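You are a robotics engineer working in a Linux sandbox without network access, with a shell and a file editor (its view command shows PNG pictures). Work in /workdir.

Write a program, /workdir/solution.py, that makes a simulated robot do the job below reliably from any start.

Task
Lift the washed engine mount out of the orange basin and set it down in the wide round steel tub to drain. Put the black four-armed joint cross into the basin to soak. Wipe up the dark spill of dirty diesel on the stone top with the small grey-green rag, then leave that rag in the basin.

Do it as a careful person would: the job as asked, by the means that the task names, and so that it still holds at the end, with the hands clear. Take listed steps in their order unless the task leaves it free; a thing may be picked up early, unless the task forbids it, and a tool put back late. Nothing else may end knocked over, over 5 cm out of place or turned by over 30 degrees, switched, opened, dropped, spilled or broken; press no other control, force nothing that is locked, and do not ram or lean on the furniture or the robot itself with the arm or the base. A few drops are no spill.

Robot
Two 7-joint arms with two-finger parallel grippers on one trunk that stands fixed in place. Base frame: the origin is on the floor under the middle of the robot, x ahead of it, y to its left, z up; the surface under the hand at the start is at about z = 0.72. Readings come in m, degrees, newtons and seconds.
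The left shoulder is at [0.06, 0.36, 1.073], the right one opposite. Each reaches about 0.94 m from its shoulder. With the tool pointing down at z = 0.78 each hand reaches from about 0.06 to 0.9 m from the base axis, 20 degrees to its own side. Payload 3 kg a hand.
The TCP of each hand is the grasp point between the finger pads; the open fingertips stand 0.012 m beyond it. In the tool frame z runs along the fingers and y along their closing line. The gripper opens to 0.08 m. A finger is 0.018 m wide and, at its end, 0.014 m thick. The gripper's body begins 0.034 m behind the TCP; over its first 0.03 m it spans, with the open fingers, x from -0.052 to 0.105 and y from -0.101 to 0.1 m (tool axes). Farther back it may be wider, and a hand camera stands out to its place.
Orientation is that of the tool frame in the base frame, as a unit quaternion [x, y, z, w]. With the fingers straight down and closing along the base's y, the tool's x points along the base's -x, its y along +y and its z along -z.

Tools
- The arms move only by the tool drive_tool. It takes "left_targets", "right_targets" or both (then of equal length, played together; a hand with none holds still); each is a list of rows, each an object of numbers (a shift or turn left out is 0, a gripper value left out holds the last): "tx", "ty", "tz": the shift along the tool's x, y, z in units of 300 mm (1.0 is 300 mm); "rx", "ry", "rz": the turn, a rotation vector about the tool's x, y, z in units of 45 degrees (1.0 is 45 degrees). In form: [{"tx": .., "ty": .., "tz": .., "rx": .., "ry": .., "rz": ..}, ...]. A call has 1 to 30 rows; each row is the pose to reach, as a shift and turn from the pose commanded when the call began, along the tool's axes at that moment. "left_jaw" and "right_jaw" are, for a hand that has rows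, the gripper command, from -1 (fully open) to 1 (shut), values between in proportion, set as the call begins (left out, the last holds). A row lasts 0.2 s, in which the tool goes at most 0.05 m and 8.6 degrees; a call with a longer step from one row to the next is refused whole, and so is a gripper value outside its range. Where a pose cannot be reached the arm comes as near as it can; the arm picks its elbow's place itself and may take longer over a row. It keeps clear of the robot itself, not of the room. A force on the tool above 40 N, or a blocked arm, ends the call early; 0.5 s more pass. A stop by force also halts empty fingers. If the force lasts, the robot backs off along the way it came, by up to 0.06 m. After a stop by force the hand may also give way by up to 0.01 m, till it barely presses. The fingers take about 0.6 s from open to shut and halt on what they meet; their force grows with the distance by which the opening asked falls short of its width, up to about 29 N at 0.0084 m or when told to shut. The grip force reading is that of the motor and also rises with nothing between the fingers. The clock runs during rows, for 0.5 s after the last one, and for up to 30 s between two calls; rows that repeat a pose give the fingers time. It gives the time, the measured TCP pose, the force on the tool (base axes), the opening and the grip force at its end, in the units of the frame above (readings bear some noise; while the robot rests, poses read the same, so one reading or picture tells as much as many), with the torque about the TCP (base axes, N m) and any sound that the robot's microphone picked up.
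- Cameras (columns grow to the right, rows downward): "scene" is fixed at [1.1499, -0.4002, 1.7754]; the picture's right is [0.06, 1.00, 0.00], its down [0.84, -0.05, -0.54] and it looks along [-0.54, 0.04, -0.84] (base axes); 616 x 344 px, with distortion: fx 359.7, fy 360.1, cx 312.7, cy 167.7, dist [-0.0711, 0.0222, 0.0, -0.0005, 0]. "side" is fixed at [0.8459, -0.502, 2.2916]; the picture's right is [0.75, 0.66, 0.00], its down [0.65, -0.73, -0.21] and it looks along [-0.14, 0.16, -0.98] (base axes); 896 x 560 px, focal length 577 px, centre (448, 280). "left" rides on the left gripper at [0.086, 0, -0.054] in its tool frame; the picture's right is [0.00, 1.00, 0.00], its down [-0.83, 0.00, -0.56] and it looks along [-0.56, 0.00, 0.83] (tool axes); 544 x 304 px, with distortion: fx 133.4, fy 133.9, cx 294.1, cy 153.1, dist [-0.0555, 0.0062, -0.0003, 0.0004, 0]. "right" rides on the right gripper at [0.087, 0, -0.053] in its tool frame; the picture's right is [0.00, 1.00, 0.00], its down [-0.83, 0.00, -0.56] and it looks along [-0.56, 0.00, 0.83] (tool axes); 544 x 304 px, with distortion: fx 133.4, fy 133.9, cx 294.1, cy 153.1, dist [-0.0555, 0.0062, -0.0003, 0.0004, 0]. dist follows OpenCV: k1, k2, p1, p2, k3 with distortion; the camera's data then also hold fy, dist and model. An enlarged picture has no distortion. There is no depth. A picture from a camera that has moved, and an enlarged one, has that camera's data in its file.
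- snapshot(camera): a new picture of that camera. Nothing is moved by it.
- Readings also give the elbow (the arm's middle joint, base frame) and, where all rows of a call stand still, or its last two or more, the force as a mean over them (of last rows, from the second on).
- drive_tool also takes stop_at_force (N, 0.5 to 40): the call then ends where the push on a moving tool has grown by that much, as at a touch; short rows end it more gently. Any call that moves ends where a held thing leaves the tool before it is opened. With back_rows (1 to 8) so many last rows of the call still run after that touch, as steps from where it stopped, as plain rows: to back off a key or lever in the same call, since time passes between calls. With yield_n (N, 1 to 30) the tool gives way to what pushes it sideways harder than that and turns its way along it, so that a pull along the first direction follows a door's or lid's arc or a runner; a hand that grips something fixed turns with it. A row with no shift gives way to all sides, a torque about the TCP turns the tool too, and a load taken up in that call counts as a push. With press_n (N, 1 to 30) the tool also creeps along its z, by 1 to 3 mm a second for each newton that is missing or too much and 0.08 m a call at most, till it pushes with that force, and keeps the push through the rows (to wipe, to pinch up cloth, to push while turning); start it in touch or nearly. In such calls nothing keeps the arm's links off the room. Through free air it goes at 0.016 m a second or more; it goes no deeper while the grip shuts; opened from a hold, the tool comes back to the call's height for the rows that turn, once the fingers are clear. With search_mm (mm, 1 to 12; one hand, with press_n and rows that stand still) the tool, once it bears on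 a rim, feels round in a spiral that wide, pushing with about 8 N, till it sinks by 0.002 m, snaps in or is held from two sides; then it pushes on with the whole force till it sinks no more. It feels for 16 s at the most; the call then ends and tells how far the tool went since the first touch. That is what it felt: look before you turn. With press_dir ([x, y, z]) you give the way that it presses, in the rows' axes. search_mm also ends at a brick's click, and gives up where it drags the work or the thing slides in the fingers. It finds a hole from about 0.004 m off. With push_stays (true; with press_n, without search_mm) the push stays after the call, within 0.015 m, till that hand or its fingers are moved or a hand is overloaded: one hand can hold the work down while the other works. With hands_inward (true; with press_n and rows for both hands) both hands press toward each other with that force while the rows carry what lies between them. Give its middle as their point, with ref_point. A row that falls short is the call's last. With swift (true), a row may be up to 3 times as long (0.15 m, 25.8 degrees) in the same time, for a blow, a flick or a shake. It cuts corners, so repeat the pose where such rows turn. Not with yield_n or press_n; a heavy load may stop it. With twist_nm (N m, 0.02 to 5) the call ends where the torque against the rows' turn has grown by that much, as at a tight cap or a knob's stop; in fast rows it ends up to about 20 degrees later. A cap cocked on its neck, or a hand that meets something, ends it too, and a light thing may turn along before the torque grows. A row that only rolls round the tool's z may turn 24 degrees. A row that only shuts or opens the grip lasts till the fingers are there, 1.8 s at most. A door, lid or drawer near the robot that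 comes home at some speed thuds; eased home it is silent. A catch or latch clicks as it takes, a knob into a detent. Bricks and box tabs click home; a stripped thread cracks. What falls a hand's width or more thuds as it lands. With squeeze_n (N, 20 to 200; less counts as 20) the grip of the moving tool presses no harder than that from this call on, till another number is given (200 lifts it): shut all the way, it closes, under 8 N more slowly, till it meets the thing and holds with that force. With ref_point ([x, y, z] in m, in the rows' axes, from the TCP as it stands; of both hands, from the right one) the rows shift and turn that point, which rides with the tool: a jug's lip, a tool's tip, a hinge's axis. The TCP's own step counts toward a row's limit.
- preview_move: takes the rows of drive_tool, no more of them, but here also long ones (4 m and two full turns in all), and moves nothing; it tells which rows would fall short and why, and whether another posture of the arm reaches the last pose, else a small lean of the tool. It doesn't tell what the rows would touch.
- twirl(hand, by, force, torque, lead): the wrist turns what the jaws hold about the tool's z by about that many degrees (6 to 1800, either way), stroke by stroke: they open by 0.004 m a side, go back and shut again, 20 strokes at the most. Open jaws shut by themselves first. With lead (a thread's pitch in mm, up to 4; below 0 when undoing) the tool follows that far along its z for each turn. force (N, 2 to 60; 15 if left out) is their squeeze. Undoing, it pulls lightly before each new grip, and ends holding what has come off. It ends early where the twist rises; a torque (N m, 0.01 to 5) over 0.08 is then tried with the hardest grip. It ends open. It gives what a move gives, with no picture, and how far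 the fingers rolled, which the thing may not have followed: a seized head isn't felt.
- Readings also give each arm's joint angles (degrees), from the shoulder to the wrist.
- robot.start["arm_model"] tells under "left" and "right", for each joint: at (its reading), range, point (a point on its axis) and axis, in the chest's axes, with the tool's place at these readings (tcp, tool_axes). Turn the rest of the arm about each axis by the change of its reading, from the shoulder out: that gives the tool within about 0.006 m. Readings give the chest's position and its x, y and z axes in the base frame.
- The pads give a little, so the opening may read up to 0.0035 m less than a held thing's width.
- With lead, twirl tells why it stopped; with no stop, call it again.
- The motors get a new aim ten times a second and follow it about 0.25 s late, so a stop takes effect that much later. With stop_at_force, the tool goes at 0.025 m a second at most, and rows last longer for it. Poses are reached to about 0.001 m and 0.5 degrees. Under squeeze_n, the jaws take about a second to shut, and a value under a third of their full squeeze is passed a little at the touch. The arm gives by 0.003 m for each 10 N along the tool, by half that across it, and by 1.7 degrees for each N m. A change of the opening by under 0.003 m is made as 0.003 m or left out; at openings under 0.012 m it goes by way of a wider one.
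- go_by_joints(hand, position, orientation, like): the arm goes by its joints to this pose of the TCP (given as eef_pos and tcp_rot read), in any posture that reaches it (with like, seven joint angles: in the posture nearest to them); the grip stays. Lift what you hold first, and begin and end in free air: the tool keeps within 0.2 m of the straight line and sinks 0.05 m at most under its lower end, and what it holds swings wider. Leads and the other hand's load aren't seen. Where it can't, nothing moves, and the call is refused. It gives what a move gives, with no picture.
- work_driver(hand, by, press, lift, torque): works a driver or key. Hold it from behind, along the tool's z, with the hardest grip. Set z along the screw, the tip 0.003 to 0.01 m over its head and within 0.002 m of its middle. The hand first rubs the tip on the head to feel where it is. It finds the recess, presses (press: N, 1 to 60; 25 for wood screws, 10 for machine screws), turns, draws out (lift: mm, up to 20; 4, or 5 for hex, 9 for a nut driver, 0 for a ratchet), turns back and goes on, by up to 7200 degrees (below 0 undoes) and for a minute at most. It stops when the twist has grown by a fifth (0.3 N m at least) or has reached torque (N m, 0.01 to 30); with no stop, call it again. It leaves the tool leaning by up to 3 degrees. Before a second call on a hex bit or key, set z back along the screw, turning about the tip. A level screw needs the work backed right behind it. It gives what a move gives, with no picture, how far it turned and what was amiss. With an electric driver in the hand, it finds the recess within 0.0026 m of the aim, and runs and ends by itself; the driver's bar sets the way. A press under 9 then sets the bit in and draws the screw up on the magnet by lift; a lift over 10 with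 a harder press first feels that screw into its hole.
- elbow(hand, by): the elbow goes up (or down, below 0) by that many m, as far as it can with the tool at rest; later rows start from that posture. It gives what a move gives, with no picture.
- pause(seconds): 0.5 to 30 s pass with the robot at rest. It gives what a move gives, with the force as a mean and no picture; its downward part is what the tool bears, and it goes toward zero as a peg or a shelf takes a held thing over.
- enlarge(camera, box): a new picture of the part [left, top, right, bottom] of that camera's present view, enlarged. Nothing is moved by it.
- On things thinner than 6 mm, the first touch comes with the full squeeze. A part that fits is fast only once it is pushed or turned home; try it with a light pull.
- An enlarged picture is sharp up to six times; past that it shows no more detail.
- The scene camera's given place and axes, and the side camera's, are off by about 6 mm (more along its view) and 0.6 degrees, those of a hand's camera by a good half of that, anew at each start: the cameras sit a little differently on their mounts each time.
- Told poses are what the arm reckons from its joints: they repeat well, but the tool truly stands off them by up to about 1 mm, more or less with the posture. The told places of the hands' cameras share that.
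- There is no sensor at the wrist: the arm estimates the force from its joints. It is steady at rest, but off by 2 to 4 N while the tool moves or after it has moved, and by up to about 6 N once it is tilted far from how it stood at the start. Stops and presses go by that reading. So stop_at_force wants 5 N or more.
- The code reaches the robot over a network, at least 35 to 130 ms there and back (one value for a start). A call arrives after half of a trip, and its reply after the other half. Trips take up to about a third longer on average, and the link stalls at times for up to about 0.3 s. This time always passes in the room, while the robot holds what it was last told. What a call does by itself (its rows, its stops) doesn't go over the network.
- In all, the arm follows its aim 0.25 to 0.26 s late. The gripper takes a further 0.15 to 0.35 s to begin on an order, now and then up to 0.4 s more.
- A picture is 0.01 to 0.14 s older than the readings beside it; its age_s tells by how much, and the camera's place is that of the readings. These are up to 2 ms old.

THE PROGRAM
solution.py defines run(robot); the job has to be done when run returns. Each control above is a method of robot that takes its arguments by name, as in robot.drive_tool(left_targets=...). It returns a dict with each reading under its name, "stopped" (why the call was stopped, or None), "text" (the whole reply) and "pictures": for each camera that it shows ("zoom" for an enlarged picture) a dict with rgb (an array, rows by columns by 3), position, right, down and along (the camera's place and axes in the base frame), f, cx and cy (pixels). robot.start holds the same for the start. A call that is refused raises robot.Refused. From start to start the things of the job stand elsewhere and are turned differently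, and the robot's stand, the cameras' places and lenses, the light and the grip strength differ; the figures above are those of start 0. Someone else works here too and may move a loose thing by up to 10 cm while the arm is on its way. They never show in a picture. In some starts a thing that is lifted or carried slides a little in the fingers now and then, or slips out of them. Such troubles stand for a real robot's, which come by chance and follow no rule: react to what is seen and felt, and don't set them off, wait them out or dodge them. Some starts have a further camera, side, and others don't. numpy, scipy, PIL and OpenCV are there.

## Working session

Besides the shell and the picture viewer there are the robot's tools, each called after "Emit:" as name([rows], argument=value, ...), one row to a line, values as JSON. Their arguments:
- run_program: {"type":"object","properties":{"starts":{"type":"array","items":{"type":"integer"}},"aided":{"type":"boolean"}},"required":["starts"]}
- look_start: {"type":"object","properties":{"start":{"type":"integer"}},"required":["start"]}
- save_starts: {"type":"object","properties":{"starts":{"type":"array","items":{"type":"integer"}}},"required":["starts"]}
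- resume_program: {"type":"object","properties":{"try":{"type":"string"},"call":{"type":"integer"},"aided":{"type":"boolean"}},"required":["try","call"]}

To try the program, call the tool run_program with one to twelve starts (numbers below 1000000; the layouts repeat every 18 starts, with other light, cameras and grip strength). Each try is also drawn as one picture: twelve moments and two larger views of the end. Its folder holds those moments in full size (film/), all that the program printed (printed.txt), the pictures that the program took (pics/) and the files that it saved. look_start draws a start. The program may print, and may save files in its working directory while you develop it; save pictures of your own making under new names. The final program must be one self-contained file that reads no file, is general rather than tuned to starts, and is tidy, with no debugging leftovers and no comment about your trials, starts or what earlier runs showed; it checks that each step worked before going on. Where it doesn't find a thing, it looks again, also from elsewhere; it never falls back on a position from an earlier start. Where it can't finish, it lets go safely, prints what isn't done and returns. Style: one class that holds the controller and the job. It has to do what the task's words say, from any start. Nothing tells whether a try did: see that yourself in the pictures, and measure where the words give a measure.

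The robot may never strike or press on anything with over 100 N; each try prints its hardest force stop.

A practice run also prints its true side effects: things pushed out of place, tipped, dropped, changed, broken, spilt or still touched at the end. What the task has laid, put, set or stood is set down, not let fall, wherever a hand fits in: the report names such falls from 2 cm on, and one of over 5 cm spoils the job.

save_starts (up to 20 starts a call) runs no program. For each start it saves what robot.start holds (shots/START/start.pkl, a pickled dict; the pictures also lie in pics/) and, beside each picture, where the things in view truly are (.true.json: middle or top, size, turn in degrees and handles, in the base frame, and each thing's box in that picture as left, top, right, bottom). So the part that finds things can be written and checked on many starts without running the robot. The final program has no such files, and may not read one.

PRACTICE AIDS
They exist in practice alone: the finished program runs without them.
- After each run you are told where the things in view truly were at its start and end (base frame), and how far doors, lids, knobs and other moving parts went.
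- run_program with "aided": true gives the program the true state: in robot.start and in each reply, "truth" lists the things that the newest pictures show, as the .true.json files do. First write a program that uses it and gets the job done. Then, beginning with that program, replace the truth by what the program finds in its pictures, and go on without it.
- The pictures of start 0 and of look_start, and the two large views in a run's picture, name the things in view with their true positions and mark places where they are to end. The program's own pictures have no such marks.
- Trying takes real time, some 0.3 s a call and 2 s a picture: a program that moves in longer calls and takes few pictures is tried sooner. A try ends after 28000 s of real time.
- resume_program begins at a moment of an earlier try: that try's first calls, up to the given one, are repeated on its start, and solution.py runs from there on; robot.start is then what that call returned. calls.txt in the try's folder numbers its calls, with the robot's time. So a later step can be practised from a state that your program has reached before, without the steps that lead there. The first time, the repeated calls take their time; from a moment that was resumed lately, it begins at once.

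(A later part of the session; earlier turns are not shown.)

View /workdir/runs/044_start6002/film.png

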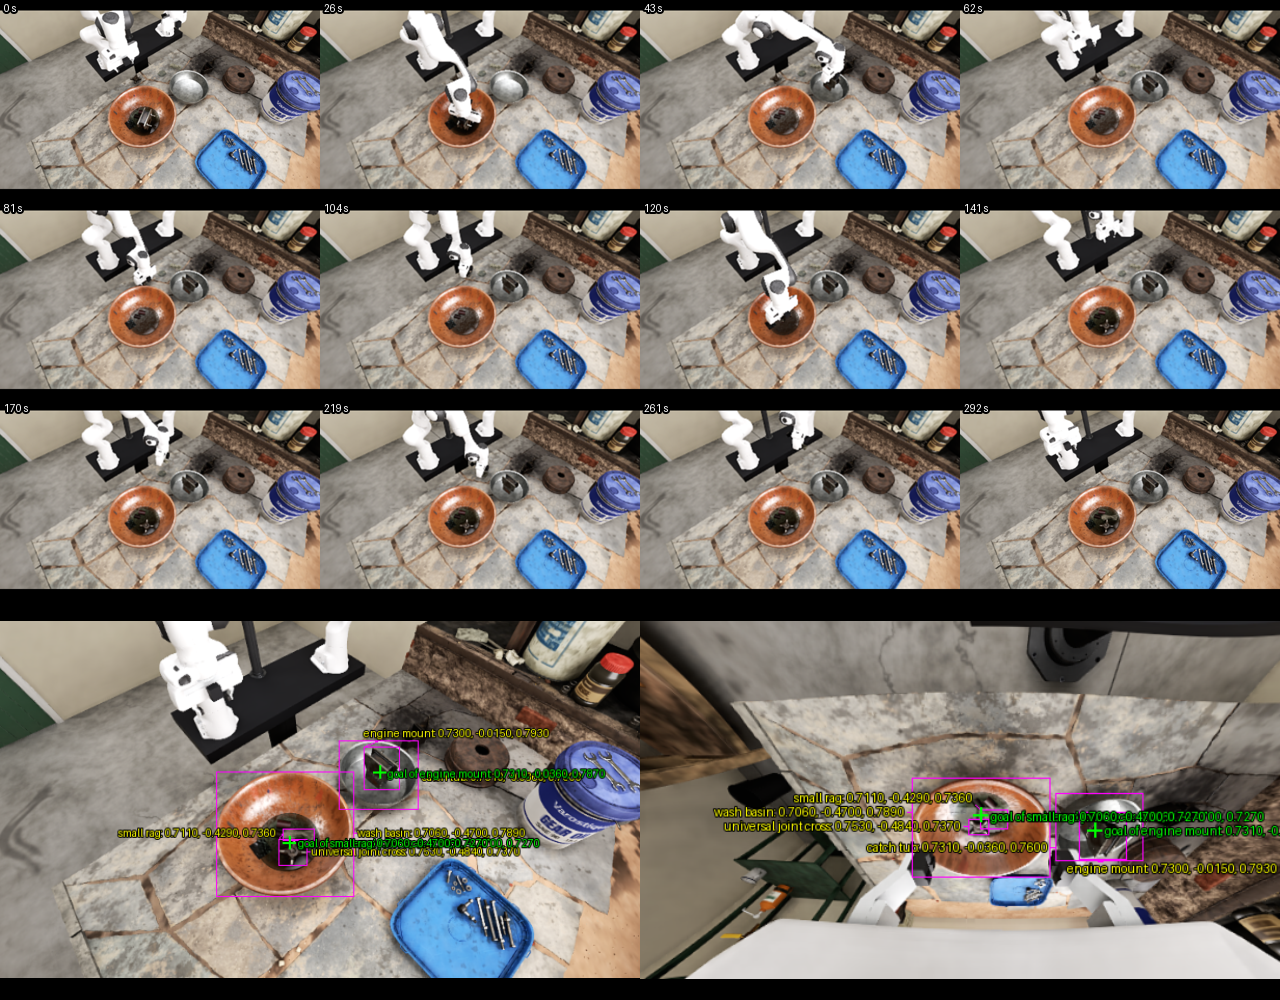

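```bash
cd /workdir && cat ev.py | head -30; sed -n 36,100p runs/044_start6002/calls.txt | awk '{printf "%s:%s:%s  ", $1,$2,$4} END {print ""}'; echo; sed -n 34,70p runs/044_start6007/calls.txt | awk '{printf "%s:%s:%s  ", $1,$2,$4} END {print ""}'; python ev.py 044 6002 6007
```

```text
import sys
from dev import *
rows=[]
for s in sys.argv[2:]:
    d=f'runs/{sys.argv[1]}_start{s}'
    F=[f for f in sorted(glob.glob(d+'/pics/*zoom.png')) if 44<=int(f[-12:-9])<=80][:8]
    ims=[]
    for f in F:
        p=load(f)
        # centre of the zoom on the top
        h,w=p['rgb'].shape[:2]
        r=p['along']+p['right']*(w/2-p['cx'])/p['f']+p['down']*(h/2-p['cy'])/p['f']
        c=p['position']+r*(0.74-p['position'][2])/r[2]
        ims.append(label(cv2.resize(p['rgb'],(200,170),interpolation=cv2.INTER_AREA),f'{s} {f[-12:-9]}'))
        print(s,f[-12:-9],np.round(p['position'],3))
    ims+= [np.zeros_like(ims[0])]*(8-len(ims))
    rows+=ims
    print(''.join(open(d+'/calls.txt').readlines()[40:66]).replace('\n','; ').replace(' s ',' ').replace('drive_tool','d').replace('preview_move','p').replace('enlarge','E'))
sheet(rows,8,'v/a.png')
36:58.3:enlarge  37:61.9:drive_tool  38:61.9:enlarge  39:63.9:drive_tool  40:64.0:enlarge  41:64.8:preview_move  42:66.4:drive_tool  43:66.5:enlarge  44:66.9:preview_move  45:67.6:drive_tool  46:69.4:drive_tool  47:69.5:enlarge  48:74.2:drive_tool  49:75.4:drive_tool  50:77.3:drive_tool  51:79.1:drive_tool  52:81.3:drive_tool  53:83.0:drive_tool  54:83.1:enlarge  55:83.9:preview_move  56:85.5:drive_tool  57:85.5:enlarge  58:86.0:preview_move  59:86.7:drive_tool  60:88.5:drive_tool  61:88.5:enlarge  62:90.1:drive_tool  63:92.6:drive_tool  64:92.7:enlarge  65:93.5:preview_move  66:95.0:drive_tool  67:95.1:enlarge  68:95.5:preview_move  69:96.2:drive_tool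  70:98.0:drive_tool  71:98.0:enlarge  72:102.7:drive_tool  73:104.1:drive_tool  74:105.8:drive_tool  75:109.4:drive_tool  76:109.5:preview_move  77:113.6:drive_tool  78:113.7:snapshot  79:113.7:snapshot  80:118.1:drive_tool  81:119.5:drive_tool  82:119.6:preview_move  83:120.3:drive_tool  84:120.4:snapshot  85:120.4:snapshot  86:126.4:drive_tool  87:131.5:drive_tool  88:132.7:drive_tool  89:132.8:snapshot  90:132.8:snapshot  91:134.6:drive_tool  92:136.6:drive_tool  93:136.6:enlarge  94:140.7:drive_tool  95:140.7:enlarge  96:142.5:drive_tool  97:144.2:drive_tool  98:144.3:enlarge  99:144.4:preview_move  100:145.8:drive_tool  

34:54.0:drive_tool  35:56.3:drive_tool  36:56.3:enlarge  37:58.5:drive_tool  38:58.6:enlarge  39:59.4:preview_move  40:60.7:drive_tool  41:60.8:enlarge  42:61.2:preview_move  43:61.9:drive_tool  44:63.7:drive_tool  45:63.7:enlarge  46:68.6:drive_tool  47:69.8:drive_tool  48:71.9:drive_tool  49:73.9:drive_tool  50:76.4:drive_tool  51:76.5:enlarge  52:77.3:preview_move  53:78.8:drive_tool  54:78.9:enlarge  55:79.3:preview_move  56:80.1:drive_tool  57:81.8:drive_tool  58:81.9:enlarge  59:86.4:drive_tool  60:87.8:drive_tool  61:89.5:drive_tool  62:92.9:drive_tool  63:92.9:preview_move  64:96.5:drive_tool  65:96.5:snapshot  66:96.6:snapshot  67:102.6:drive_tool  68:108.1:drive_tool  69:108.2:snapshot  70:108.2:snapshot  
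6002 044 [ 3.330e-01 -1.000e-03  1.175e+00]
6002 047 [ 0.334 -0.329  1.176]
6002 049 [ 0.272 -0.278  1.034]
6002 052 [ 0.271 -0.281  1.035]
6002 057 [ 0.272 -0.279  0.854]
6002 066 [ 0.364 -0.245  1.034]
6002 069 [ 0.348 -0.303  1.035]
6002 074 [ 0.342 -0.301  0.855]
41 64.8 p; 42 66.4 d; 43 66.5 E; 44 66.9 p; 45 67.6 d; 46 69.4 d; 47 69.5 E; 48 74.2 d; 49 75.4 d; 50 77.3 d; 51 79.1 d; 52 81.3 d; 53 83.0 d; 54 83.1 E; 55 83.9 p; 56 85.5 d; 57 85.5 E; 58 86.0 p; 59 86.7 d; 60 88.5 d; 61 88.5 E; 62 90.1 d; 63 92.6 d; 64 92.7 E; 65 93.5 p; 66 95.0 d; 
6007 044 [ 0.334 -0.331  1.176]
6007 046 [ 0.398 -0.264  1.036]
6007 050 [ 0.408 -0.301  1.035]
6007 054 [ 0.407 -0.301  0.855]
6007 062 [ 0.396 -0.266  1.035]
6007 065 [ 0.342 -0.333  1.035]
6007 070 [ 0.338 -0.331  0.855]
41 60.8 E; 42 61.2 p; 43 61.9 d; 44 63.7 d; 45 63.7 E; 46 68.6 d; 47 69.8 d; 48 71.9 d; 49 73.9 d; 50 76.4 d; 51 76.5 E; 52 77.3 p; 53 78.8 d; 54 78.9 E; 55 79.3 p; 56 80.1 d; 57 81.8 d; 58 81.9 E; 59 86.4 d; 60 87.8 d; 61 89.5 d; 62 92.9 d; 63 92.9 p; 64 96.5 d; 65 96.5 snapshot; 66 96.6 snapshot; 
```

View /workdir/v/a.png

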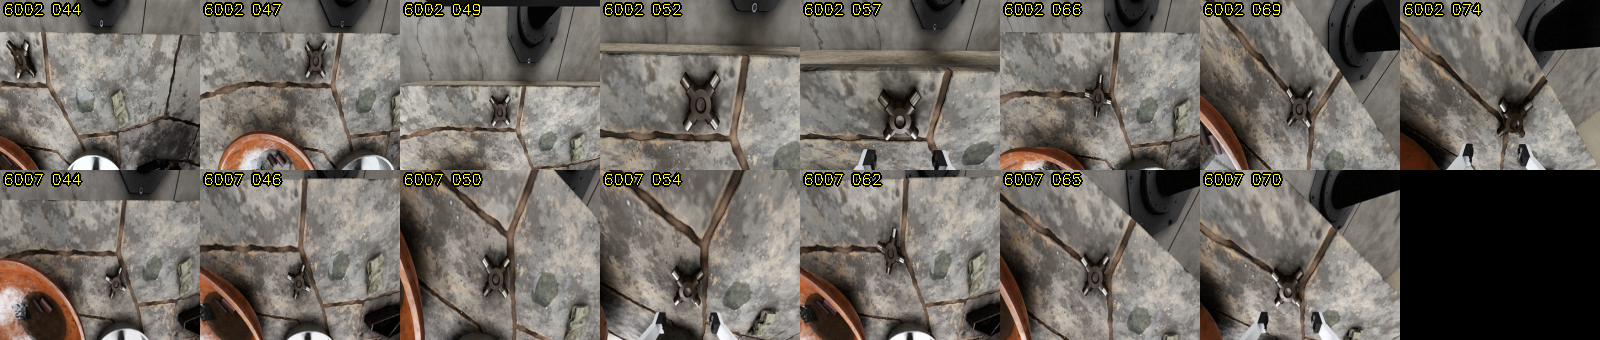

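```bash
cd /workdir && cmp solution.py runs/044_start6012/solution.py && echo "solution.py is the file that was run" && grep -n -E "open\(|imread|imwrite|pickle|truth|log\.txt" solution.py; grep -c "^class " solution.py; tail -3 solution.py
```

```text
solution.py is the file that was run
1

def run(robot):
    Job(robot).work()
```

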